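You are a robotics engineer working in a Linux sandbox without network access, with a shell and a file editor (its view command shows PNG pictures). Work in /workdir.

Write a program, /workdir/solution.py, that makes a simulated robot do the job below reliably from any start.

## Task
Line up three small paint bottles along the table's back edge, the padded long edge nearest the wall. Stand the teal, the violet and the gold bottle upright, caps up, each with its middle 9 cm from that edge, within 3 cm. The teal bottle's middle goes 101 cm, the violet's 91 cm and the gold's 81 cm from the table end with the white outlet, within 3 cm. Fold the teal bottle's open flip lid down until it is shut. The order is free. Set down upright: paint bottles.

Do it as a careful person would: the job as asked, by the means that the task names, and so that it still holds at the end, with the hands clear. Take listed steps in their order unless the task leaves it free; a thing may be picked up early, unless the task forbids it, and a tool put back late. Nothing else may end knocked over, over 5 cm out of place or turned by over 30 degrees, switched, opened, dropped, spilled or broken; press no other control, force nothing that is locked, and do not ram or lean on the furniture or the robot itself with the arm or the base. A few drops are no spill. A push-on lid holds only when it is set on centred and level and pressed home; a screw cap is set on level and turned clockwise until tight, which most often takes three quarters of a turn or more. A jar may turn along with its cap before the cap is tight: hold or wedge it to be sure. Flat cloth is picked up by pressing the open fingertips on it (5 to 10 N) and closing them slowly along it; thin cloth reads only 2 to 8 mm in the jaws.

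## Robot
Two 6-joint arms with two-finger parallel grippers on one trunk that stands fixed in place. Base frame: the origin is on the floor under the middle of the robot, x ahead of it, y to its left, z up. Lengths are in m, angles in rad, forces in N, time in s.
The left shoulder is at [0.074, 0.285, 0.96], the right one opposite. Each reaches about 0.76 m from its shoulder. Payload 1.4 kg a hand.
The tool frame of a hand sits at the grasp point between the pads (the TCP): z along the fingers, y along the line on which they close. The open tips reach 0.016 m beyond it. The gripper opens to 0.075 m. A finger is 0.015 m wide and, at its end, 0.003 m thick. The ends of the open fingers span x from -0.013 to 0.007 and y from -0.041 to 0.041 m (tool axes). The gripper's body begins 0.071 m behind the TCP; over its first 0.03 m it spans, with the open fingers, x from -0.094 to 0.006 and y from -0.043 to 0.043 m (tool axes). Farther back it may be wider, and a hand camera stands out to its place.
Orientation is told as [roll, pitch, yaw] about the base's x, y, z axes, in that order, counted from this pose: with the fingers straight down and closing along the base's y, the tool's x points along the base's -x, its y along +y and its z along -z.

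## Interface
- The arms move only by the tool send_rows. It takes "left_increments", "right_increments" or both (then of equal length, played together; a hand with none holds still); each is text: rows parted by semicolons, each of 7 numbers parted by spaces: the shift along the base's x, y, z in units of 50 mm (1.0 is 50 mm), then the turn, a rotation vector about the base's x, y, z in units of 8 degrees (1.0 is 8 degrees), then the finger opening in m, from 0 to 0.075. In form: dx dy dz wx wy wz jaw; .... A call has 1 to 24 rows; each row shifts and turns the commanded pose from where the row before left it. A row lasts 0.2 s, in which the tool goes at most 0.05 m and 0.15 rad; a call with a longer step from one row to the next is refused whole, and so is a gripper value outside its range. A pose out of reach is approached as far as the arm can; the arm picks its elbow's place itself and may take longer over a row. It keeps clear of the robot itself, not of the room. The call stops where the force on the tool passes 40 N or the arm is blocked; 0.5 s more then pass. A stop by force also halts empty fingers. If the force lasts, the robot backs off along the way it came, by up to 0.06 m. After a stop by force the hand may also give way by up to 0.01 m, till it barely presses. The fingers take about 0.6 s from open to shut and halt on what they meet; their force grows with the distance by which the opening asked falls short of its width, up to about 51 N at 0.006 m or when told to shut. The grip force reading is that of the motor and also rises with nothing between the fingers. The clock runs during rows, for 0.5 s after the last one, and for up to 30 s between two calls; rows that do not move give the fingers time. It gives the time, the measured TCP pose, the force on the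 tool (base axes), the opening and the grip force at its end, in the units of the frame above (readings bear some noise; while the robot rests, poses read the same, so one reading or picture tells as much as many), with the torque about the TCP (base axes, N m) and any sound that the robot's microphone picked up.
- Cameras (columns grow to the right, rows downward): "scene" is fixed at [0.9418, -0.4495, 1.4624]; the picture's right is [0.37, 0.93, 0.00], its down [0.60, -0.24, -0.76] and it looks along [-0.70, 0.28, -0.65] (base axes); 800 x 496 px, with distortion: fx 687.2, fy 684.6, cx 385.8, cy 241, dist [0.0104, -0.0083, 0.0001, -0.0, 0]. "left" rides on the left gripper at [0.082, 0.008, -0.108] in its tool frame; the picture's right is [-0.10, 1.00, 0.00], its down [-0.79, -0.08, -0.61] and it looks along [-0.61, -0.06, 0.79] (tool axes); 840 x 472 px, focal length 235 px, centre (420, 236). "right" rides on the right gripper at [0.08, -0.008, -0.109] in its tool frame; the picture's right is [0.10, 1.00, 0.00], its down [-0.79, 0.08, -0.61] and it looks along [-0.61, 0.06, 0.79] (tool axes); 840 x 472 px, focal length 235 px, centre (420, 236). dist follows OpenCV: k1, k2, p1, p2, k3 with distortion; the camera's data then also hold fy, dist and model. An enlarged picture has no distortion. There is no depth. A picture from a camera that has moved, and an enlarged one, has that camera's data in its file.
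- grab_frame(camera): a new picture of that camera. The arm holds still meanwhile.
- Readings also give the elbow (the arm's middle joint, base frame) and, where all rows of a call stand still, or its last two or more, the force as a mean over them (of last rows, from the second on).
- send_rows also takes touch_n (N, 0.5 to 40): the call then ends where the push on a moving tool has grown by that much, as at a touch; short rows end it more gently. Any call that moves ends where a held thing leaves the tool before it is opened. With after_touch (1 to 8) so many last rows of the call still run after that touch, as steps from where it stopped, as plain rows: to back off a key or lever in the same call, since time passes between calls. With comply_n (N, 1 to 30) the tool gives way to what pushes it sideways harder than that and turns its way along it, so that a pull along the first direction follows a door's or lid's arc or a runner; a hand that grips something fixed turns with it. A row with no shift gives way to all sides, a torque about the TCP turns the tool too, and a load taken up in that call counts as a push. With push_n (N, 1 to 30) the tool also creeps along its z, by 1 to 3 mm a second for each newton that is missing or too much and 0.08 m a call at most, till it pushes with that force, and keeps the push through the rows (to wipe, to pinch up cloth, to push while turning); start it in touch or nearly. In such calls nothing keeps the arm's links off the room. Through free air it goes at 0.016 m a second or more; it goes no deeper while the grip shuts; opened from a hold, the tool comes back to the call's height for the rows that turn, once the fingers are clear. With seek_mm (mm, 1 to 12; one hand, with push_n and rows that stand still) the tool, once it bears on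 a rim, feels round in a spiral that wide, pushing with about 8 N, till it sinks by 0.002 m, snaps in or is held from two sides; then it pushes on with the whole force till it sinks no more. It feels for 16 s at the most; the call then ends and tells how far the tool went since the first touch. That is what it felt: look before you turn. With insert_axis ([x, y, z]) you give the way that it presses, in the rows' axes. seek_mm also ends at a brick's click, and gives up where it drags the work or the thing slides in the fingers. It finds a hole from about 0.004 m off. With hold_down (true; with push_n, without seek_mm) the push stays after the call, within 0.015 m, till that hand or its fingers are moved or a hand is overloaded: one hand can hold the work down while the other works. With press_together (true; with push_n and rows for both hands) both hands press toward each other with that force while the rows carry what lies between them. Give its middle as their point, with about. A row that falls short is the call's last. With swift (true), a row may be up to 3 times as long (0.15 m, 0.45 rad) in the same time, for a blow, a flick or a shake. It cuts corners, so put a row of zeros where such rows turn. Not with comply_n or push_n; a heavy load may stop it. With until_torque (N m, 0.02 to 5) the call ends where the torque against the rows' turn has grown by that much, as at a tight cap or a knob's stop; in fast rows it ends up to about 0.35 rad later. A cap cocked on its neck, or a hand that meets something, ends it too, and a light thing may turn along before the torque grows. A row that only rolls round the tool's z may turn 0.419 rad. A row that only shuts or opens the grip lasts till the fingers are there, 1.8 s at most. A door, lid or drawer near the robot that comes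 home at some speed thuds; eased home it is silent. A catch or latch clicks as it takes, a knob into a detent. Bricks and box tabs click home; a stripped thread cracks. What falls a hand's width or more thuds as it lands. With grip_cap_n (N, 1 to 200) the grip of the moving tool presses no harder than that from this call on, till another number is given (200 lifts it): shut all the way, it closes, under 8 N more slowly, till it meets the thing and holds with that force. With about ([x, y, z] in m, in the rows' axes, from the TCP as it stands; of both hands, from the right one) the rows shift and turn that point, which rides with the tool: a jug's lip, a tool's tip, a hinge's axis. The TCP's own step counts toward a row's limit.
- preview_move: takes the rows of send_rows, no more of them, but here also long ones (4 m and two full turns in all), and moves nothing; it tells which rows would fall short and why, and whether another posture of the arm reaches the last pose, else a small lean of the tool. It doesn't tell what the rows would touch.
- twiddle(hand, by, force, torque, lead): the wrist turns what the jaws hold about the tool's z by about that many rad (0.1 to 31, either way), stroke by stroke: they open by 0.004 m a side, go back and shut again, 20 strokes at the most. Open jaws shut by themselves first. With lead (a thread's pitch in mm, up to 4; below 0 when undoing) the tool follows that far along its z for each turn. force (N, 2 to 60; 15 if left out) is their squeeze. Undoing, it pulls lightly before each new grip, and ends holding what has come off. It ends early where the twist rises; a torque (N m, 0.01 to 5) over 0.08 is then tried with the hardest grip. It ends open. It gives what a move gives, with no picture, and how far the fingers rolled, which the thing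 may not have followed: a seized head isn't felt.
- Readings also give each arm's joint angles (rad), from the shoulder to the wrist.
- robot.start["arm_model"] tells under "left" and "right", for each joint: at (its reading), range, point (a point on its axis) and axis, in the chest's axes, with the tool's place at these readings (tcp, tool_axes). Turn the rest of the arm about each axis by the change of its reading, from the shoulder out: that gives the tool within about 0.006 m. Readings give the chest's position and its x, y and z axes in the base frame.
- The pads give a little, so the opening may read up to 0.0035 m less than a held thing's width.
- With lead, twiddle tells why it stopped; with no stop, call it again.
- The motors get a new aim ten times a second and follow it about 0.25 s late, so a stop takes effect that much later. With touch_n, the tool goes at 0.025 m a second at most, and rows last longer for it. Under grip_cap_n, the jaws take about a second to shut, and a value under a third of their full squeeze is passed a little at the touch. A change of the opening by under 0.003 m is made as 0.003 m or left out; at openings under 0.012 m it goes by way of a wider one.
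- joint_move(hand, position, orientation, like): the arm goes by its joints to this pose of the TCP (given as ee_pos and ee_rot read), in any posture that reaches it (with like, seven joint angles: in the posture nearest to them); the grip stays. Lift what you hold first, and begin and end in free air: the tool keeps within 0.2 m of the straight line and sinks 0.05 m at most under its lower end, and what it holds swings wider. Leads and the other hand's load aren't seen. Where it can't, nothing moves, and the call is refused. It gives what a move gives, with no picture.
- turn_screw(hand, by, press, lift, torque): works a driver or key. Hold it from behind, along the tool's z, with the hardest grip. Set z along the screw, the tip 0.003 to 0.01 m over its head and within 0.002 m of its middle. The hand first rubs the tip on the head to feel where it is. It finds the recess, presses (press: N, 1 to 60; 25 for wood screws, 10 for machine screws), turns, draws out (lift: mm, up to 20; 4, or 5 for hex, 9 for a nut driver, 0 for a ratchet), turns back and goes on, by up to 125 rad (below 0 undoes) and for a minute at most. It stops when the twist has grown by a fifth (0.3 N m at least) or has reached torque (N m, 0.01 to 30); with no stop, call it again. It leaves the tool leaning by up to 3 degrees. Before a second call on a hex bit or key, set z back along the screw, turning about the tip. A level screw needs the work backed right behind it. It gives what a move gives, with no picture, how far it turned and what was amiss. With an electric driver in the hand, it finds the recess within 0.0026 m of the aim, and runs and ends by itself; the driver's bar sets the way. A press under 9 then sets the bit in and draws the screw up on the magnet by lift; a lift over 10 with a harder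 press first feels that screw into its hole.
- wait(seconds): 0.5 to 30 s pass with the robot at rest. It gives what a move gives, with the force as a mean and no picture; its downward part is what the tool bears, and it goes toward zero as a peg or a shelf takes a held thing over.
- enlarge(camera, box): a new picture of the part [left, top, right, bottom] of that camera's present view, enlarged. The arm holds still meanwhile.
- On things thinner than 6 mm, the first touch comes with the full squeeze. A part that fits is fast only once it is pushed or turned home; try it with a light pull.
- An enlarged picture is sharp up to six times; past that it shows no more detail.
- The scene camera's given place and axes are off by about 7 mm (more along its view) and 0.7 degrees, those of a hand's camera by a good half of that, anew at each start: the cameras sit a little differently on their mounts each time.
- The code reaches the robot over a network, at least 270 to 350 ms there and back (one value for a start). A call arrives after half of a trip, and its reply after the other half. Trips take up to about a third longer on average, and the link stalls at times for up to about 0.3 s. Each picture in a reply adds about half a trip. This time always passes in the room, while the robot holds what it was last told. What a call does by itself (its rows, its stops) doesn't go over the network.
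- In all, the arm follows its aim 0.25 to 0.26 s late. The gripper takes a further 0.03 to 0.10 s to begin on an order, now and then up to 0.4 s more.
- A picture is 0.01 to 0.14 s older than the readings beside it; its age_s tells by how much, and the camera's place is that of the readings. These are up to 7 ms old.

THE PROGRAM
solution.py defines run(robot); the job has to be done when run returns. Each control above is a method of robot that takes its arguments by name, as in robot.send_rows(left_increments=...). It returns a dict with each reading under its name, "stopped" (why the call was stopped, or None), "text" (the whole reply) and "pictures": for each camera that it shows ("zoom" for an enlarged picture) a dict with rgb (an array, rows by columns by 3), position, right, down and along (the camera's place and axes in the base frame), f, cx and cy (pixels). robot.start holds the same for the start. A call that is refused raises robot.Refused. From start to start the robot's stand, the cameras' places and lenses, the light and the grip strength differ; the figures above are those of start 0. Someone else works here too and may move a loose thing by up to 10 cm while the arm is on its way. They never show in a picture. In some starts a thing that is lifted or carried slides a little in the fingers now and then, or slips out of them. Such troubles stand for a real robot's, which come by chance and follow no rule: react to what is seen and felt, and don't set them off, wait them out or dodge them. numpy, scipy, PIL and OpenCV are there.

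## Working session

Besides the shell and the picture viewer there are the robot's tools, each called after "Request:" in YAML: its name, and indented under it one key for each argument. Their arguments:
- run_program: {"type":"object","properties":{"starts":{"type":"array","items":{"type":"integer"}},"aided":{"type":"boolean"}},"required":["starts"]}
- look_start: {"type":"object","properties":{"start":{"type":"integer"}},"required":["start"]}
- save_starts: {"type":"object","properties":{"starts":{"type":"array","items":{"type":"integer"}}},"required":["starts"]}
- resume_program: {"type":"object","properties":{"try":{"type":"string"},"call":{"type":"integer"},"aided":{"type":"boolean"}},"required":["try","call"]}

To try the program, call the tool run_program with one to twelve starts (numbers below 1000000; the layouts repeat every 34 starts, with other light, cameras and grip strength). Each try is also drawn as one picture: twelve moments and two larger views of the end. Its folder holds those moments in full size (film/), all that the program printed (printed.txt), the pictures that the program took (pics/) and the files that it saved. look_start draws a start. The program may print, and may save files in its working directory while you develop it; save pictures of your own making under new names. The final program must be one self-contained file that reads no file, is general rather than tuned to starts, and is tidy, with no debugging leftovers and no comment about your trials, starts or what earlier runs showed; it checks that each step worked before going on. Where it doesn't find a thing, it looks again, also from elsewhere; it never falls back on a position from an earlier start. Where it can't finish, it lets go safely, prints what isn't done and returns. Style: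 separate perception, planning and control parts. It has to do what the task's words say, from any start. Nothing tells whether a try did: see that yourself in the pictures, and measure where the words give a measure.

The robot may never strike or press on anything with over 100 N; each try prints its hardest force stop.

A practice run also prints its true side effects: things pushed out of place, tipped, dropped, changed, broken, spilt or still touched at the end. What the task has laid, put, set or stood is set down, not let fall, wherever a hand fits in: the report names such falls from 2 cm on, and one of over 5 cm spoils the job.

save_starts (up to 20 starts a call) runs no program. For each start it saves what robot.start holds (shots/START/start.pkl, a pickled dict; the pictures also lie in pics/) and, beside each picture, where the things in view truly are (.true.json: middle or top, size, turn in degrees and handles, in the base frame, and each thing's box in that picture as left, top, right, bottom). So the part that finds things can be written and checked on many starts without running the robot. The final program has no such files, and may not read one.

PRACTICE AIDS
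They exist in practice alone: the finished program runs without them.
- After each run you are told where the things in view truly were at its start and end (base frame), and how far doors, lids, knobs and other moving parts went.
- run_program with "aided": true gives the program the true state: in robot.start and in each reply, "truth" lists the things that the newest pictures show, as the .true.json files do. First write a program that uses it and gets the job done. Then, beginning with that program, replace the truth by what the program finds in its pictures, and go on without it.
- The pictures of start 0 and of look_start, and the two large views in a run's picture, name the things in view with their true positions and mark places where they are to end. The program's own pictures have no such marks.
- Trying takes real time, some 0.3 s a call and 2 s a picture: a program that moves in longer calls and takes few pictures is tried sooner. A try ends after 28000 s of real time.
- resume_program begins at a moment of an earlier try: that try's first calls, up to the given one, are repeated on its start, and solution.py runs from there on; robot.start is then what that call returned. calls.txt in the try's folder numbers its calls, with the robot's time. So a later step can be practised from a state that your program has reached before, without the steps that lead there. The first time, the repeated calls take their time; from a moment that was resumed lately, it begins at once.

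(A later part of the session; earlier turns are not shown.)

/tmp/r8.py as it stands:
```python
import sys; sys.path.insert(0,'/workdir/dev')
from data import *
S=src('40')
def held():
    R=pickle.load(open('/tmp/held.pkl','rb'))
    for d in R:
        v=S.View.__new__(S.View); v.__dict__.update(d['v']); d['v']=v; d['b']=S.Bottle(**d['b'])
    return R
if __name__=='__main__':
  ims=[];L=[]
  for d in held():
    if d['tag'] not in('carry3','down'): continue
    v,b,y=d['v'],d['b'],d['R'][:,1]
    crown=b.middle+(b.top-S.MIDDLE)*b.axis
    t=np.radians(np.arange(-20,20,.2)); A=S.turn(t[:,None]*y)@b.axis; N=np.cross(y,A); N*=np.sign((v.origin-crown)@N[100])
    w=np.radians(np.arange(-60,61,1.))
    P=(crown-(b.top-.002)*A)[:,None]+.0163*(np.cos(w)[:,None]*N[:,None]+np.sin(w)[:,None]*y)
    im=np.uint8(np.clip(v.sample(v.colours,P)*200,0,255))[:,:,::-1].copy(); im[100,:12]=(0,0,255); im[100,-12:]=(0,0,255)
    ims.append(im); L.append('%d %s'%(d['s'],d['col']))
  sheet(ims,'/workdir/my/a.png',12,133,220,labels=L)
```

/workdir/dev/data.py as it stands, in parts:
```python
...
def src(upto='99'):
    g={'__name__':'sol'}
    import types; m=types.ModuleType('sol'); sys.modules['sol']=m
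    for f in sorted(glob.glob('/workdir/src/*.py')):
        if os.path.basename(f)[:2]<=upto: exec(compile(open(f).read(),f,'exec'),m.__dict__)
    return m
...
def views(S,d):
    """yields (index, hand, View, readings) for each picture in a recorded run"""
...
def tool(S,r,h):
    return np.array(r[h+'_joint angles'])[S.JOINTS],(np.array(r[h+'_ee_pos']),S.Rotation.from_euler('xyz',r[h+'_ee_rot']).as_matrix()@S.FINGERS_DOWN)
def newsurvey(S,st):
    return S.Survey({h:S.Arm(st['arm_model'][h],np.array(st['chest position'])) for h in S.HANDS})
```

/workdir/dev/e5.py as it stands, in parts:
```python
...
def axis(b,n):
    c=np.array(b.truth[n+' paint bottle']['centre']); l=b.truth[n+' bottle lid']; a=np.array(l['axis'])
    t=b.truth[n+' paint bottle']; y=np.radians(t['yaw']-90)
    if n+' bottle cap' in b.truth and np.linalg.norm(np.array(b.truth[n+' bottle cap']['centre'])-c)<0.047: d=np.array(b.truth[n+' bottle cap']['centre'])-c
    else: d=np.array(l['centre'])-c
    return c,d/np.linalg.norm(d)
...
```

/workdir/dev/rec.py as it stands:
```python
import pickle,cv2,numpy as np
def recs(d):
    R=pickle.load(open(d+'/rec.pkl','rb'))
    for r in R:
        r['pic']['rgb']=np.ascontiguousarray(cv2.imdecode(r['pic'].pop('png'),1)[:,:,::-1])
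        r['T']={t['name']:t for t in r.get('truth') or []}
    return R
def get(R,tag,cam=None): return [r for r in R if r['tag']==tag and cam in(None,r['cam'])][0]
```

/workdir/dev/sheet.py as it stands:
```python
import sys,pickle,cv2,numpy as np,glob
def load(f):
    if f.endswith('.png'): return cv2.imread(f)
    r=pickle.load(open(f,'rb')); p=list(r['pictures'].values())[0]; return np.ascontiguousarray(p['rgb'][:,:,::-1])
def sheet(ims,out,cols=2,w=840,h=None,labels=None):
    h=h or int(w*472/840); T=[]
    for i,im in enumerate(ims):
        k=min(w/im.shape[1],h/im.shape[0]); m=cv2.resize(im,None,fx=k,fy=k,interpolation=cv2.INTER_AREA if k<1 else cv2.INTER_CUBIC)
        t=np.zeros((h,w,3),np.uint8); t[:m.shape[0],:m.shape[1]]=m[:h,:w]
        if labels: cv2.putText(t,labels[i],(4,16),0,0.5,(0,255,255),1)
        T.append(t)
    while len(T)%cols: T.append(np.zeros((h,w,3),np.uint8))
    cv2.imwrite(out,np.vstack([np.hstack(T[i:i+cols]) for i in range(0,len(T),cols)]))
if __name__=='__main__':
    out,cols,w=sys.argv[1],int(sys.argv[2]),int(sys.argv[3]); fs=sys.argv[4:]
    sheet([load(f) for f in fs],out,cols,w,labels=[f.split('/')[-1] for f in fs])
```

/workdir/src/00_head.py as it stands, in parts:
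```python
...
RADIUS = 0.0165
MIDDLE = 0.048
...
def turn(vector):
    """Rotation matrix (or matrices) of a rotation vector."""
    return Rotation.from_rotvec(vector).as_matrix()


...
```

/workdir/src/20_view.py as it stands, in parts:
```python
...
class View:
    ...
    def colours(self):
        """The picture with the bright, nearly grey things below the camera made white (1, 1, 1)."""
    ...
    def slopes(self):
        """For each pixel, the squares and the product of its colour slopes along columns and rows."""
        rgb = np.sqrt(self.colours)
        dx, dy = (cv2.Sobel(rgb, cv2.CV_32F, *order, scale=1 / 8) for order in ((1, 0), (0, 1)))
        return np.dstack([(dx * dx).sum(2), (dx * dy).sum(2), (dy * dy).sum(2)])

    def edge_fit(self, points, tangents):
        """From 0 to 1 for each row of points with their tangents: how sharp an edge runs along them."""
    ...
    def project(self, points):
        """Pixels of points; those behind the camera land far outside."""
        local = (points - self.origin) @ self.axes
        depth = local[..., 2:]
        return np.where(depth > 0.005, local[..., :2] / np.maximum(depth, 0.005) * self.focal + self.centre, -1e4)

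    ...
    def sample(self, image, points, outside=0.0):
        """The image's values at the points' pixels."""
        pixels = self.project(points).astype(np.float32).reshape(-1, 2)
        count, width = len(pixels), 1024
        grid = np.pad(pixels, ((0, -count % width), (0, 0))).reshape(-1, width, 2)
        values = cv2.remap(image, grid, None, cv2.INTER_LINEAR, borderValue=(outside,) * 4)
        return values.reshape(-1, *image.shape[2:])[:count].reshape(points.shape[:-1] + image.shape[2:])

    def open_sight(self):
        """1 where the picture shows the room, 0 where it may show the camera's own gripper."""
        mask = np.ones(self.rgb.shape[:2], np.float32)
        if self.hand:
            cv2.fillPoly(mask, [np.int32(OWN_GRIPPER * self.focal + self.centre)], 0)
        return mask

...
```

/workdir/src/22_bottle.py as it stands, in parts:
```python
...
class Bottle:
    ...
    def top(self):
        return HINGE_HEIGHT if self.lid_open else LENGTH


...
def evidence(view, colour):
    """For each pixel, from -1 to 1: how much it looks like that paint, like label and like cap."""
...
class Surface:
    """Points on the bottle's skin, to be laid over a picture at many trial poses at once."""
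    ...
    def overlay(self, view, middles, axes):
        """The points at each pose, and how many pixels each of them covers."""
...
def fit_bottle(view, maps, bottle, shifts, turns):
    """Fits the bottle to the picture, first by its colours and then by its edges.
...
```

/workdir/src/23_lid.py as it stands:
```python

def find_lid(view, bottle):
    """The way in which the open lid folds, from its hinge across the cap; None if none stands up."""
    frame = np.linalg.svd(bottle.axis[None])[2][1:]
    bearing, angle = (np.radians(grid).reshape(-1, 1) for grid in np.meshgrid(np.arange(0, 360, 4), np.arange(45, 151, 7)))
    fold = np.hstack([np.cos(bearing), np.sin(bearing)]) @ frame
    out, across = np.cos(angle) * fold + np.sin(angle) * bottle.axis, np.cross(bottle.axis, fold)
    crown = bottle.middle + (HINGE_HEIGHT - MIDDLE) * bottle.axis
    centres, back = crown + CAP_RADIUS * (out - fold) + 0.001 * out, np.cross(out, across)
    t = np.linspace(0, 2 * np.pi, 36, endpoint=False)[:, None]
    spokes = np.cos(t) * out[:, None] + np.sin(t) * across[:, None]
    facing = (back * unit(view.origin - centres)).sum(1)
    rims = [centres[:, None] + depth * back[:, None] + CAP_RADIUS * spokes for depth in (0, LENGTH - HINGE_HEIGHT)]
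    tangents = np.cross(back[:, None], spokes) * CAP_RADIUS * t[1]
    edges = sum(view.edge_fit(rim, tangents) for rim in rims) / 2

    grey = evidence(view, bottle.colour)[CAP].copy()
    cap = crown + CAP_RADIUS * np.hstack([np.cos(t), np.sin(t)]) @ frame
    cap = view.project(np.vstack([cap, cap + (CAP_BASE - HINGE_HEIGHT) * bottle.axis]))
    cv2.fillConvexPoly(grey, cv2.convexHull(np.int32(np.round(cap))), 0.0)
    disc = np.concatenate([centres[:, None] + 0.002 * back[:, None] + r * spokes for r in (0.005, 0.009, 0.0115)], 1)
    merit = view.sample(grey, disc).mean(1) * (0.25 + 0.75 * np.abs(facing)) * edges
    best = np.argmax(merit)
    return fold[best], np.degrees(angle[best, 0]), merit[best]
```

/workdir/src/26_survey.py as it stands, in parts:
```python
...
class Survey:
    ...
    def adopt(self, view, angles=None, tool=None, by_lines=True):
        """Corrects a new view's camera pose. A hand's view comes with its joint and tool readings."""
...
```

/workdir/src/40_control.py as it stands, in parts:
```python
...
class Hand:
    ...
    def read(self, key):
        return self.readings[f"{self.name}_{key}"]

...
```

View /workdir/my/a.png

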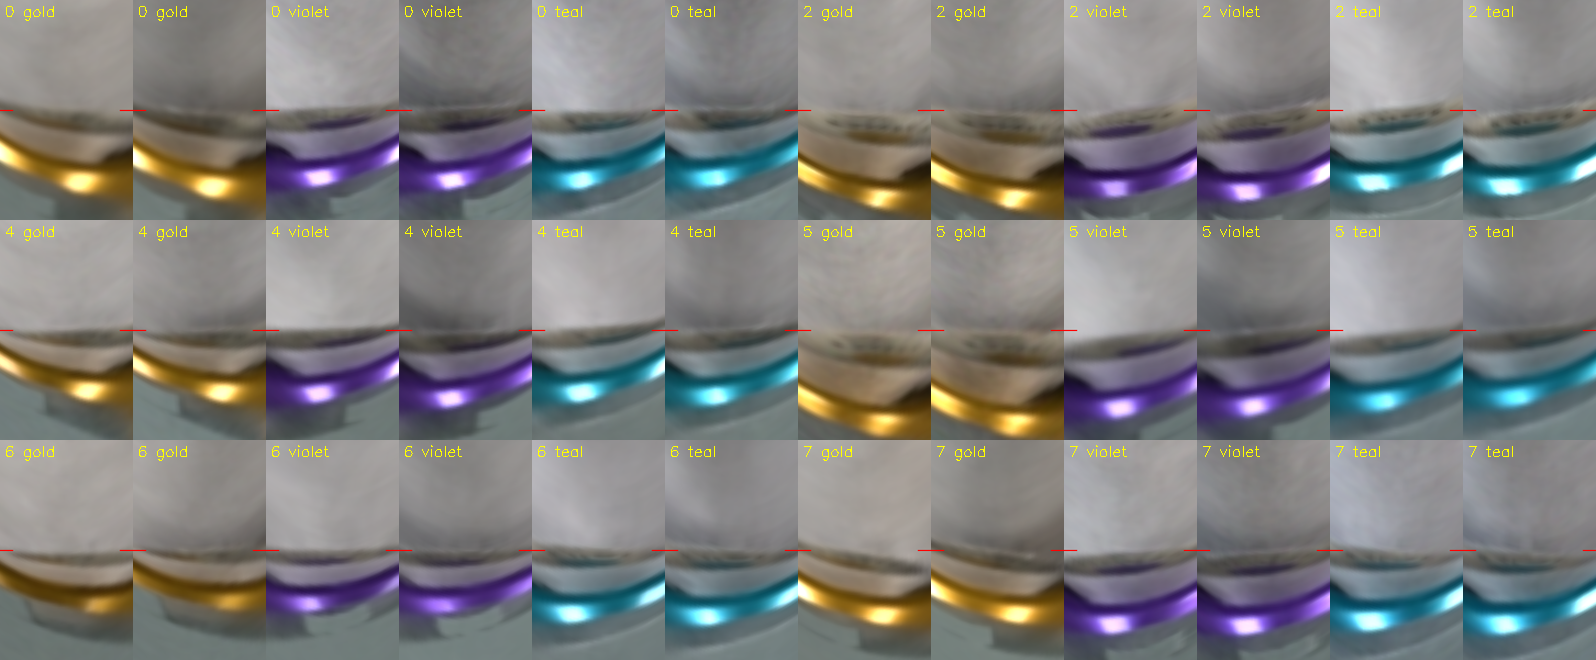

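```bash
cd /workdir; cat > /tmp/r9.py <<'E'
import sys; sys.path.insert(0,'/tmp')
from r8 import *
for d in held():
    v,b,y=d['v'],d['b'],d['R'][:,1]
    crown=b.middle+(b.top-S.MIDDLE)*b.axis
    t=np.radians(np.arange(-24,8,1.)); A=S.turn(t[:,None]*y)@b.axis; N=np.cross(y,A); N*=np.sign((v.origin-crown)@N[24])
    w=np.radians(np.arange(-32,33,4.))[:,None]
    P=(crown-(b.top-.002)*A)[:,None]+.0163*(np.cos(w)*N[:,None]+np.sin(w)*y)
    T=.001*(-np.sin(w)*N[:,None]+np.cos(w)*y)
    e=v.edge_fit(P,T)
    if d['s'] in(0,5,7): print(d['s'],'%-7s%-7s'%(d['tag'],d['col']),' '.join('%2d'%(x*100)+('|' if i==24 else '') for i,x in enumerate(e)))
E
python /tmp/r9.py
```

```text
0 grip   gold    74 47 49 66 62 45 51 62 44 27 25 22 16 20 34 34 26 19 26 20 24 22 35 61 70| 45 60 58 50 33 21 30
0 carry0 gold    70 37 20 33 51 54 27 21 16 30 37 43 52 49 32 32 36 25 15 28 32 24 35 58 64| 45 59 53 44 29 21 32
0 carry3 gold    51 16 10 11 11 16 16  8 12 13  7  7 11  6  5  6  8 10  8  6  5  8 16 32 65| 62 50 51 57 37 20 33
0 down   gold    65 32  6  5  5  6 10  5  5  9  6  7  5  7  8  8  9 16 23 26 26 21 21 25 39| 61 52 43 53 54 32 19
0 grip   violet  49 51 31 27 20 26 21 20 26 44 43 29 24 21 24 38 39 35 52 28 23 24 31 75 88| 64 67 70 57 41 31 32
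0 carry0 violet  52 75 41 31 55 51 51 66 65 60 70 31 22 24 22 21 21 21 35 36 43 25 25 55 87| 71 61 65 64 46 32 30
0 carry3 violet  75 34 19 12 11 12 10  8  9 11  9 11 11 10 12 14 14 12 13 11 16 15 12 63 69| 60 65 66 59 28 24 38
0 down   violet  67 44 14 10 10 17 11 12 13 10 15 15 10 12 14 15 12 15 22 22 40 33 31 49 64| 54 60 63 67 38 20 32
0 grip   teal    75 60 52 51 63 64 50 62 51 47 46 42 43 36 36 34 41 41 57 51 22 13 17 33 82| 79 62 64 58 38 23 35
0 carry0 teal    60 20 14  9 19 43 59 50 37 42 50 45 49 59 51 67 69 60 41 41 38 39 42 87 82| 65 66 59 38 28 35 52
0 carry3 teal    50 14 11 11 10 12 13 11 14 11 10 12 12  9 14  9 14 12 11 11 11 11 11 18 74| 71 58 62 68 42 24 39
0 down   teal    32 10 12 10 13 14 12 12 13 10 11  9  9 11 15 11 13 18 18 20 35 38 28 39 67| 61 58 67 63 32 29 44
5 grip   gold    71 69 58 53 53 37 40 29 25 28 22 27 32 32 30 28 22 20 24 24 24 19 22 58 73| 46 50 44 62 57 46 35
5 carry0 gold    71 31 36 63 60 50 44 37 42 27 24 19 27 32 35 26 20 17 14 23 24 21 25 44 72| 53 40 46 52 63 48 41
5 carry3 gold    56 12  9  9 12 13 15 15 13 15 16 16 12 14 10 10 15 14 11 16 17 19 20 22 33| 60 53 41 57 52 61 53
5 down   gold    55 11 11 10 12 14 13 13  9 11 13 10 12 11 15 14 14 16 20 19 26 35 33 23 39| 56 47 40 57 51 64 57
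5 grip   violet  50 48 30 16 17 25 23 27 37 40 31 25 22 19 26 29 31 34 42 24 19 20 45 82 77| 62 60 60 51 39 27 29
5 carry0 violet  60 77 40 31 52 39 46 71 71 53 64 27 22 17 15 13 15 21 25 36 33 19 28 72 82| 65 58 57 57 40 32 27
5 carry3 violet  62 72 36 11  9  5  8 10 10  8  6  9  8 10  9  7  8 12  8  8  9  8  8 14 53| 71 67 59 57 63 44 20
5 down   violet  65 57 18  7  7  6  7  7  8  9 10  9 10  8 10  6  7  9 21 29 37 36 24 28 48| 61 57 55 62 59 37 18
5 grip   teal    73 64 51 45 64 60 51 53 48 39 40 30 30 28 27 25 33 41 57 38 14 14 18 42 78| 70 58 58 53 37 27 31
5 carry0 teal    68 28  6 10 23 43 52 43 30 46 44 46 49 60 60 67 57 41 34 34 36 28 37 77 82| 63 60 54 47 30 23 35
5 carry3 teal    48  7  8  7 11 12  5  8  7  7  6  9  7  8  6  7  6  7  6  9  7  7  8 29 67| 70 61 51 63 48 27 36
5 down   teal    26  7  5  6  7 11  7  6  7  6  7  5  9  9 10 14 14 17 19 28 29 23 17 37 63| 59 50 64 55 32 31 46
7 grip   gold    54 26 35 58 62 64 44 46 49 40 23 19 23 22 29 31 24 18 18 18 27 29 25 52 64| 60 65 57 42 27 40 57
7 carry0 gold    51 12  7  9 15 15 31 56 55 33 25 24 22 30 46 59 50 35 31 39 31 19 25 53 71| 59 63 54 44 24 33 50
7 carry3 gold    33  7  6 11 10  7 10 10  6  8  8  7  4  5  8  6  5  7  7  8  9 13 18 21 46| 68 59 50 59 40 31 53
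7 down   gold    22  8  5  7  8  5  5  7  9  8  8  7  5  7  7 11 14  9 10 18 32 40 35 34 48| 59 53 55 58 34 33 57
7 grip   violet  61 58 34 29 29 27 30 29 33 36 34 34 36 32 25 43 34 37 48 35 32 31 30 72 79| 59 68 70 57 29 25 30
7 carry0 violet  43 61 59 54 62 66 65 54 28 24 22 21 22 28 29 43 25 19 25 32 38 31 36 74 80| 58 68 70 56 34 23 23
7 carry3 violet  21 19 18 10 11  9  7 11 11 11 10  7  9  9 10  8  7 10  8  9 10 15 17 13 64| 64 58 68 70 57 28 20
7 down   violet  13 11 11  8  9  9 11 10 12 12 10 10  8 12  9 10 15 18 14 18 24 32 33 27 43| 60 47 62 69 59 35 20
7 grip   teal    43 38 52 65 52 59 44 47 36 38 34 30 32 34 31 31 33 43 56 34 21 15 14 30 76| 78 59 66 54 38 26 30
7 carry0 teal    25 30 41 44 41 44 57 55 43 44 45 64 62 55 51 43 35 42 42 34 35 34 46 81 84| 59 66 56 46 30 33 39
7 carry3 teal    11 11  9  9  8  9  9  9  9  9 10 10 11  9 10  8  8  7 10 11 11 18 16 24 55| 61 58 60 64 33 23 36
7 down   teal     9  9 11 10  8  9 10  6 10 11  8 12  9  7 10 11 11  8 11 18 19 29 28 23 36| 60 48 59 70 42 23 29
```

```bash
cd /workdir; python - <<'E'
s=open('src/23_lid.py').read()
s=s.replace("    return fold[best], np.degrees(angle[best, 0]), merit[best]\n","    return fold[best] if merit[best] > 0.09 else None\n")
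s='''

def fit_held(view, bottle, closing, upright):
    """Fits a bottle between the fingers, which close along the given direction.

    Its camera sees it nearly end on: the cap tells where it is. Where it hangs upright over
    the plain table, the first edge on the way from the table to the cap is its foot, and tells its lean.
    """
    maps = evidence(view, bottle.colour)

    def shifted(guess, scale):
        ways = np.array([0.009 * guess.axis, 0.006 * np.cross(closing, guess.axis), 0.003 * closing])
        return fit_bottle(view, maps, guess, scale * ways, [])

    bottle = shifted(bottle, 1.0)
    crown = bottle.middle + (bottle.top - MIDDLE) * bottle.axis
    side = np.sign((view.origin - crown) @ np.cross(closing, bottle.axis))
    axes = turn(side * np.radians(np.arange(-24, 13))[:, None] * closing) @ bottle.axis
    outward, arc = side * np.cross(closing, axes)[:, None], np.radians(np.arange(-32, 33, 4))[:, None]
    feet = (crown - (bottle.top - 0.002) * axes)[:, None] + RADIUS * (np.cos(arc) * outward + np.sin(arc) * closing)
    sharpness = view.edge_fit(feet, 0.001 * (np.cos(arc) * closing - np.sin(arc) * outward))
    for k in range(5, len(axes)) if upright else ():
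        if sharpness[k] > 0.45 and sharpness[k - 5:k - 2].max() < 0.3:
            return shifted(replace(bottle, middle=crown - (bottle.top - MIDDLE) * axes[k], axis=axes[k]), 0.4)
    return bottle
'''+s
open('src/23_lid.py','w').write(s)
E
cat > /tmp/r10.py <<'E'
import os; os.environ['OMP_NUM_THREADS']='1'
import sys; sys.path.insert(0,'/tmp')
from r8 import *
H=[d for d in held() if d['tag']=='carry3']
def job(i):
    d=H[i]; v,b,y=d['v'],d['b'],d['R'][:,1]; n=np.cross(y,b.axis); line='%d %-7s'%(d['s'],d['col'])
    for ta,da,dn in((0,0,0),(12,0,0),(-12,0,0),(0,.015,0),(0,-.015,.004),(10,.01,-.008)):
        g=S.replace(b,axis=S.turn(np.radians(ta)*y)@b.axis,middle=b.middle+da*b.axis+dn*n)
        f=S.fit_held(v,g,y,True)
        line+='| %5.1f %4.1f %4.1f %.2f'%(np.degrees(f.axis@n),(f.middle-b.middle)@b.axis*1e3,(f.middle-b.middle)@n*1e3,f.likeness)
    l=S.find_lid(v,f)
    return line+(' lid %.0f'%np.degrees(np.arctan2(l@y,l@n)) if l is not None else '')
from multiprocessing import Pool
with Pool(2) as P: print('\n'.join(P.map(job,range(len(H)))))
E
python /tmp/r10.py
cat > /tmp/r11.py <<'E'
import sys; sys.path.insert(0,'/workdir/dev')
from data import *
from scipy import ndimage
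S=src('40')
def bare(view,table,edge):
    xx,_,yy=np.moveaxis(view.slopes,-1,0)
    rgb=view.colours; value=rgb.max(2); sat=1-rgb.min(2)/value
    sl=np.sqrt(xx+yy)
    smooth=(sl<0.022)&(value>0.45)&(sat<0.4)&(view.open_sight()>0)
    smooth=ndimage.binary_opening(smooth,np.ones((3,3)))
    blobs,n=ndimage.label(smooth)
    strip=np.stack(np.meshgrid(edge+np.array([.02,.04]),np.arange(-.6,.6,.005),table),-1).reshape(-1,3)
    px=np.int32(np.round(view.project(strip))); px=px[((px>=0)&(px<view.size)).all(1)]
    cnt=np.bincount(blobs[px[:,1],px[:,0]],minlength=n+1); cnt[0]=0
    m=cnt[blobs]>=6
    return m,sl
ims=[]
for d in ('012_start0','012_start1','012_start5','012_start12'):
    sv=None
    for i,c,v,r,T in views(S,d):
        if sv is None: sv=newsurvey(S,r); t=T['padded table back']['top']; ex,ey=t[0]-.075,t[1]+.91
        if i not in(4,8,9): continue
        sv.adopt(v,*(tool(S,r,c) if c!='scene' else ()))
        m,sl=bare(v,.762,ex); im=v.rgb[:,:,::-1].copy(); im[m]=im[m]*[.6,1,.6]
        ims.append(im if c=='scene' else im[:260])
sheet(ims,'/workdir/my/a.png',3,600,300)
E
python /tmp/r11.py
```

```text
0 gold   |   0.0 -0.1 -0.0 0.49|   2.0  1.5 -0.6 0.49|  -3.0 -2.0  1.4 0.40|   0.0 -0.1 -0.0 0.50|   0.0 -0.0 -0.0 0.49|   1.0 -0.1 -0.9 0.49
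0 violet |  -1.0 -1.2  0.1 0.35|   1.0  0.4 -0.6 0.32|  -3.0 -4.9 -0.2 0.29|  -1.0 -1.2  0.1 0.35|  -1.0 -1.2  0.1 0.35|   1.0  0.4 -0.6 0.32
0 teal   |  -0.0 -0.2 -0.1 0.34|   2.0  0.2 -1.5 0.32|  -2.0 -4.5 -0.6 0.25|  -0.0 -0.2 -0.1 0.34|  -0.0 -0.2 -0.1 0.34|   2.0  0.1 -1.5 0.32 lid 1
2 gold   |   1.0  0.9 -0.3 0.50|   3.0  3.4 -0.2 0.49| -29.5  7.1 22.9 0.09|   1.0  0.9 -0.3 0.50|   1.0  0.9 -0.3 0.50|   2.0  2.5  0.1 0.49
2 violet |   0.0 -0.3 -0.2 0.37|   2.0  1.7 -0.5 0.34|  -3.0 -2.0  1.3 0.33|   0.0 -0.3 -0.1 0.37|   0.0 -0.3 -0.2 0.37|   1.0  0.1 -0.7 0.35
2 teal   |  -1.0 -1.0  0.3 0.39|   1.0 -0.2 -1.0 0.35|  -3.0 -1.6  1.7 0.32|  -1.0 -1.0  0.3 0.39|  -1.0 -1.0  0.3 0.39|   1.0 -0.3 -1.0 0.35 lid -9
4 gold   |   0.0 -0.2 -0.1 0.55|   2.0  4.5  1.2 0.52| -29.5  2.9 21.9 0.09|   0.0 -0.2 -0.1 0.55|   0.0 -0.2 -0.1 0.55|   2.0  4.6  1.2 0.52
4 violet |  -1.0 -1.2  0.2 0.39|   1.0  1.9  0.3 0.39| -28.6  1.8 20.2 0.09|  -1.0 -1.2  0.2 0.39|  -1.0 -1.1  0.2 0.39|   1.0  1.9  0.3 0.39
4 teal   |  -1.0 -1.2  0.2 0.42|   0.0 -0.0 -0.0 0.41|  -3.0 -5.2 -0.1 0.33|  -1.0 -1.2  0.2 0.42|  -1.0 -1.3  0.2 0.42|   0.0 -0.1 -0.0 0.41 lid 3
5 gold   |   1.0  0.5 -0.4 0.49|   3.0  2.7 -0.1 0.48|  -1.0 -1.6 -0.1 0.46|   1.0  0.5 -0.4 0.49|   1.0  0.5 -0.4 0.49|   3.0  2.7 -0.1 0.48
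5 violet |  -0.0 -0.1 -0.0 0.26|   2.0  0.9 -1.3 0.28|  -2.0 -1.7  0.7 0.21|  -0.0 -0.1 -0.0 0.26|  -0.0 -0.1 -0.0 0.26|   2.0  0.9 -1.3 0.28
5 teal   |   0.0 -0.2 -0.1 0.27|   2.0  1.3 -1.2 0.29|  -2.0 -2.9 -0.2 0.21|   0.0 -0.1 -0.1 0.27|   0.0 -0.2 -0.1 0.27|   2.0  1.3 -1.2 0.29 lid 4
6 gold   |   0.0 -0.0 -0.0 0.54|   3.0  1.8 -1.7 0.54| -11.9  5.3 12.7 0.14|   0.0 -0.0 -0.0 0.54|   0.0 -0.1 -0.0 0.54|   3.0  1.8 -1.7 0.54
6 violet |  -0.0 -0.4 -0.1 0.35|   1.0  1.3 -0.1 0.34|  -1.0 -1.8 -0.1 0.32|  -0.0 -0.3 -0.1 0.35|  -0.0 -0.4 -0.1 0.35|   1.0  1.3 -0.0 0.34
6 teal   |  -0.0 -0.4 -0.1 0.34|   1.0 -1.3 -1.5 0.30|  -2.0 -3.0  0.4 0.30|  -0.0 -0.4 -0.1 0.34|  -1.0 -1.8  0.1 0.33|   1.0 -1.3 -1.5 0.29 lid -10
7 gold   |   1.0 -0.1 -0.9 0.52|   2.0  0.6 -1.5 0.52| -29.5  3.5 21.2 0.09|   1.0 -0.1 -0.9 0.52|   1.0 -0.1 -0.9 0.52|   3.0  1.5 -1.6 0.52
7 violet |  -0.0  0.0  0.0 0.30|   3.0  2.2 -1.1 0.27|  -2.0 -0.9  1.1 0.25|  -0.0  0.0 -0.0 0.30|  -0.0 -0.0 -0.0 0.30|   2.0  2.0 -0.3 0.27
7 teal   |  -0.0 -0.1 -0.0 0.26|   2.0  0.0 -1.7 0.27|  -2.0 -0.7  1.3 0.21|  -0.0 -0.2 -0.1 0.26|  -0.0 -0.3 -0.1 0.26|   2.0  0.1 -1.7 0.27 lid -9
```

View /workdir/my/a.png

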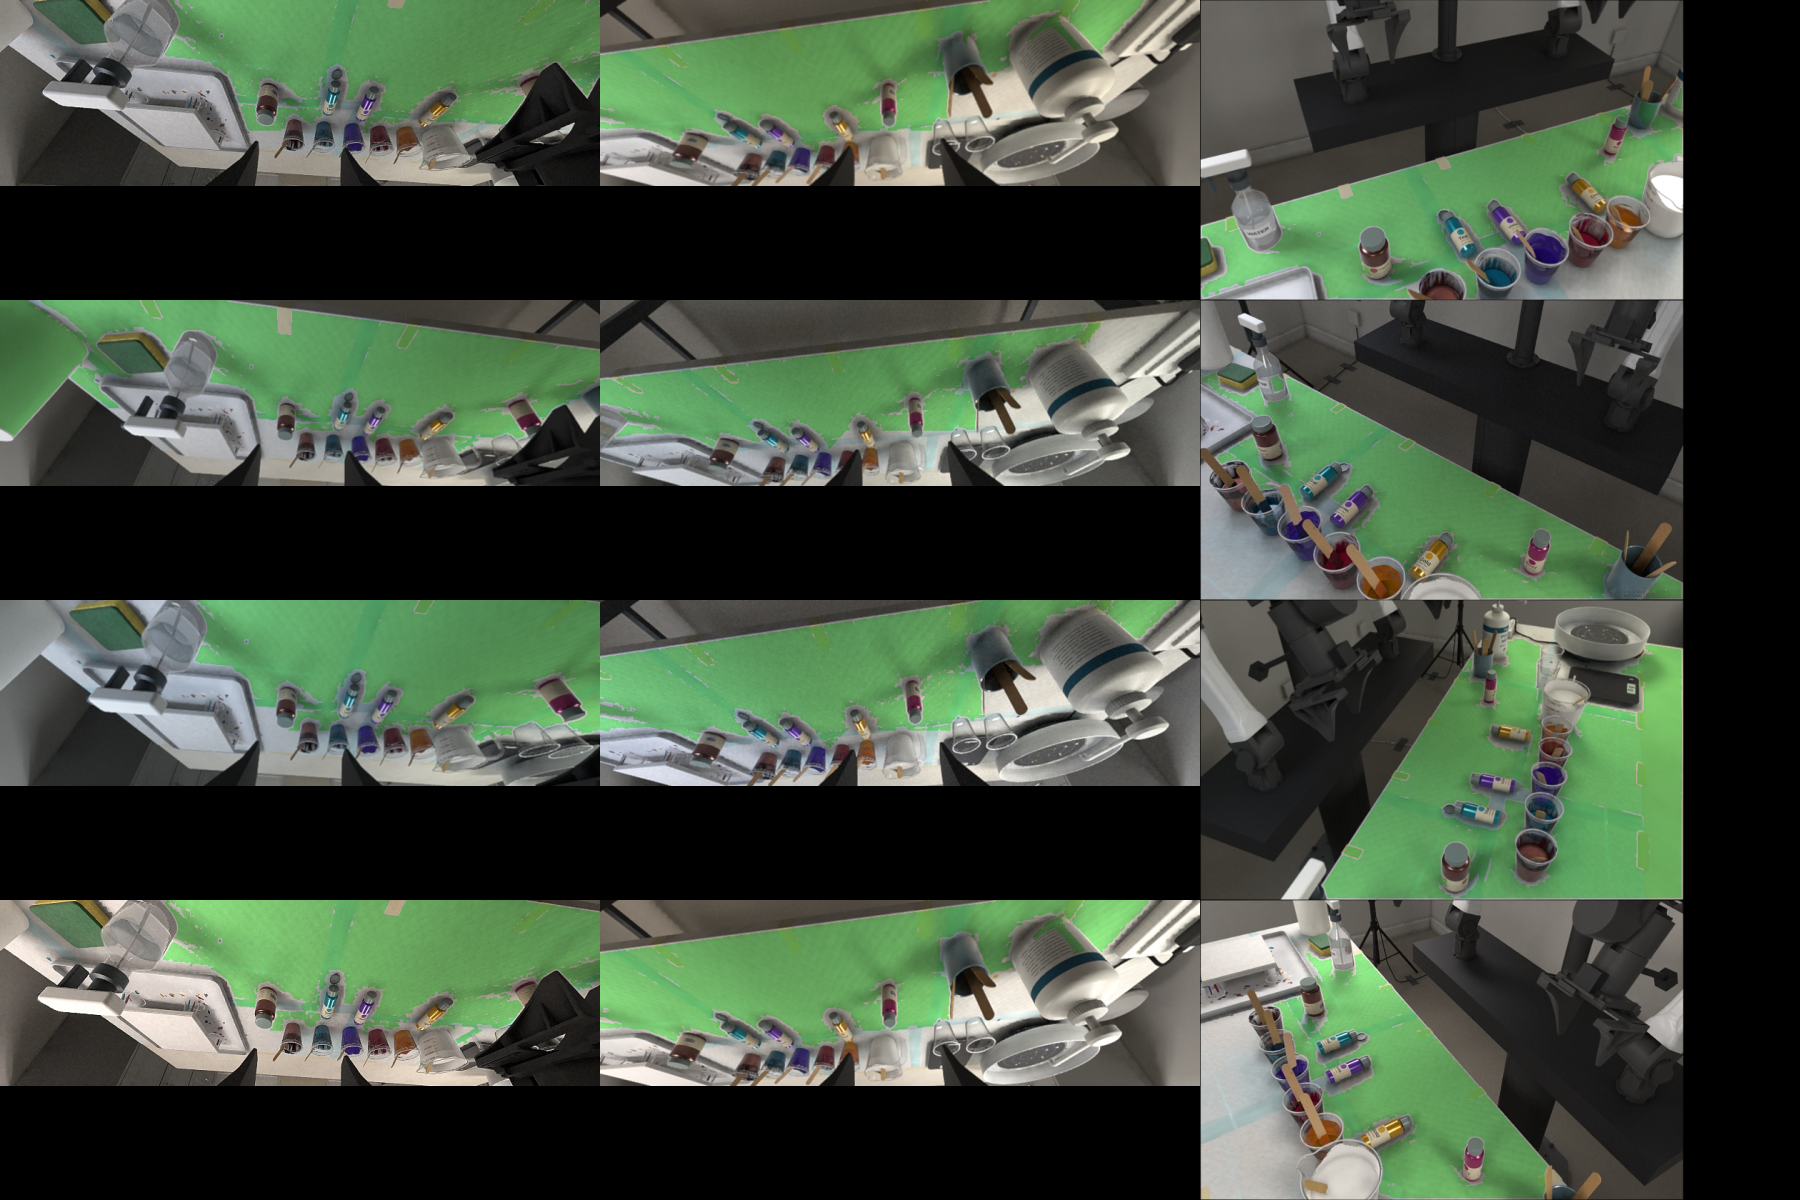

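```bash
cd /workdir; python - <<'E'
s=open('src/23_lid.py').read()
old=s[s.index("    for k in range(5, len(axes)) if upright"):s.index("\n\ndef find_lid")]
new='''    fits = [shifted(replace(bottle, middle=crown - (bottle.top - MIDDLE) * axes[k], axis=axes[k]), 0.4)
            for k in range(5, len(axes))
            if upright and sharpness[k] > 0.45 >= sharpness[k - 1] and sharpness[k - 5:k - 2].max() < 0.3]
    return next((fit for fit in fits if fit.likeness > 0.8 * bottle.likeness), bottle)
'''
s=s.replace(old,new); open('src/23_lid.py','w').write(s)
E
cat >> src/24_table.py <<'E'


def bare_table(view, height, edge):
    """1 where the picture shows the bare top: the smooth, pale parts that reach to its back edge."""
    value = view.colours.max(2)
    smooth = view.slopes[..., 0] + view.slopes[..., 2] < 0.022 ** 2
    smooth &= (value > 0.45) & (view.colours.min(2) > 0.6 * value) & (view.open_sight() > 0)
    blobs, count = ndimage.label(ndimage.binary_opening(smooth, np.ones((3, 3))))
    strip = np.stack(np.meshgrid(edge + np.array([0.02, 0.04, 0.08]), np.arange(-0.6, 0.6, 0.005), height), -1)
    pixels = np.int32(np.round(view.project(strip.reshape(-1, 3))))
    columns, rows = pixels[((pixels >= 0) & (pixels < view.size)).all(1)].T
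    hits = np.bincount(blobs[rows, columns], minlength=count + 1)
    bare = ndimage.binary_closing((hits[blobs] >= 10) & (blobs > 0), np.ones((5, 5)))
    return np.float32(ndimage.binary_dilation(bare))


class Clutter:
    """What may stand on the table: all the room through which no camera has seen the bare top."""

    CELL = 0.008
    LOWEST = 0.045      # lower things are not told from shadows

    def __init__(self, views, height, edge, bottles):
        self.corner = np.array([edge + 0.02, -0.7, height])
        cells = np.stack(np.meshgrid(*(np.arange(0.5, count) for count in (60, 175, 36)), indexing="ij"), -1)
        points = self.corner + self.CELL * cells
        filled = np.ones(points.shape[:3], bool)
        for view in views:
            bare = bare_table(view, height, edge)
            for bottle in bottles:
                skin = Surface(0.01, 12).overlay(view, bottle.middle[None], bottle.axis[None])[0][0]
                hull = cv2.convexHull(np.int32(view.project(skin)))
                cv2.drawContours(bare, [hull], 0, 1.0, -1)
                cv2.drawContours(bare, [hull], 0, 1.0, 5)
            filled &= view.sample(bare, points) < 0.5
        filled = np.logical_and.accumulate(filled, axis=2)
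        filled &= ndimage.binary_opening(filled[..., int(self.LOWEST / self.CELL)], np.ones((2, 2)))[..., None]
        self.filled = filled
        self.distances = self.CELL * (ndimage.distance_transform_edt(~np.pad(filled, 20)) - 0.5)

    def distance(self, points):
        cells = (points - self.corner) / self.CELL + 19.5
        return ndimage.map_coordinates(self.distances, np.moveaxis(cells, -1, 0), order=1, cval=0.15)
E
cat > /tmp/r11.py <<'E'
import sys,time; sys.path.insert(0,'/workdir/dev')
from data import *
S=src('40')
ims=[]
for d in ('012_start0','012_start1','012_start5','012_start12'):
    sv=None; V=[]; TT={}
    for i,c,v,r,T in views(S,d):
        TT.update(T)
        if sv is None: sv=newsurvey(S,r); t=T['padded table back']['top']; ex,ey=t[0]-.075,t[1]+.91
        if i not in(4,8,9): continue
        sv.adopt(v,*(tool(S,r,c) if c!='scene' else ())); V.append(v)
    B=[S.Bottle(c,np.array(TT[c+' paint bottle']['centre']),np.array([-1,-.04,0])) for c in S.FROM_END]
    for bb in ([],B):
      t=time.time(); C=S.Clutter(V,.762,ex,bb); print(time.time()-t)
      h=C.filled.sum(2)*C.CELL
      im=cv2.applyColorMap(np.uint8(np.clip(h/.29,0,1)*255),cv2.COLORMAP_TURBO); im=cv2.resize(im,None,fx=5,fy=5,interpolation=cv2.INTER_NEAREST)
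      for n,t in TT.items():
        if 'centre' in t and ('paint' in n or 'spray b' in n or 'pot' in n or 'jar' in n):
            p=(np.array(t['centre'])-C.corner)/C.CELL*5; cv2.circle(im,(int(p[1]),int(p[0])),10,(255,255,255),1)
      ims.append(im)
sheet(ims,'/workdir/my/a.png',2,875,300)
E
python /tmp/r11.py
```

```text
0.6213400363922119
0.4363729953765869
0.5613968372344971
0.40845179557800293
0.5015239715576172
0.40812182426452637
0.46106481552124023
0.3456299304962158
```

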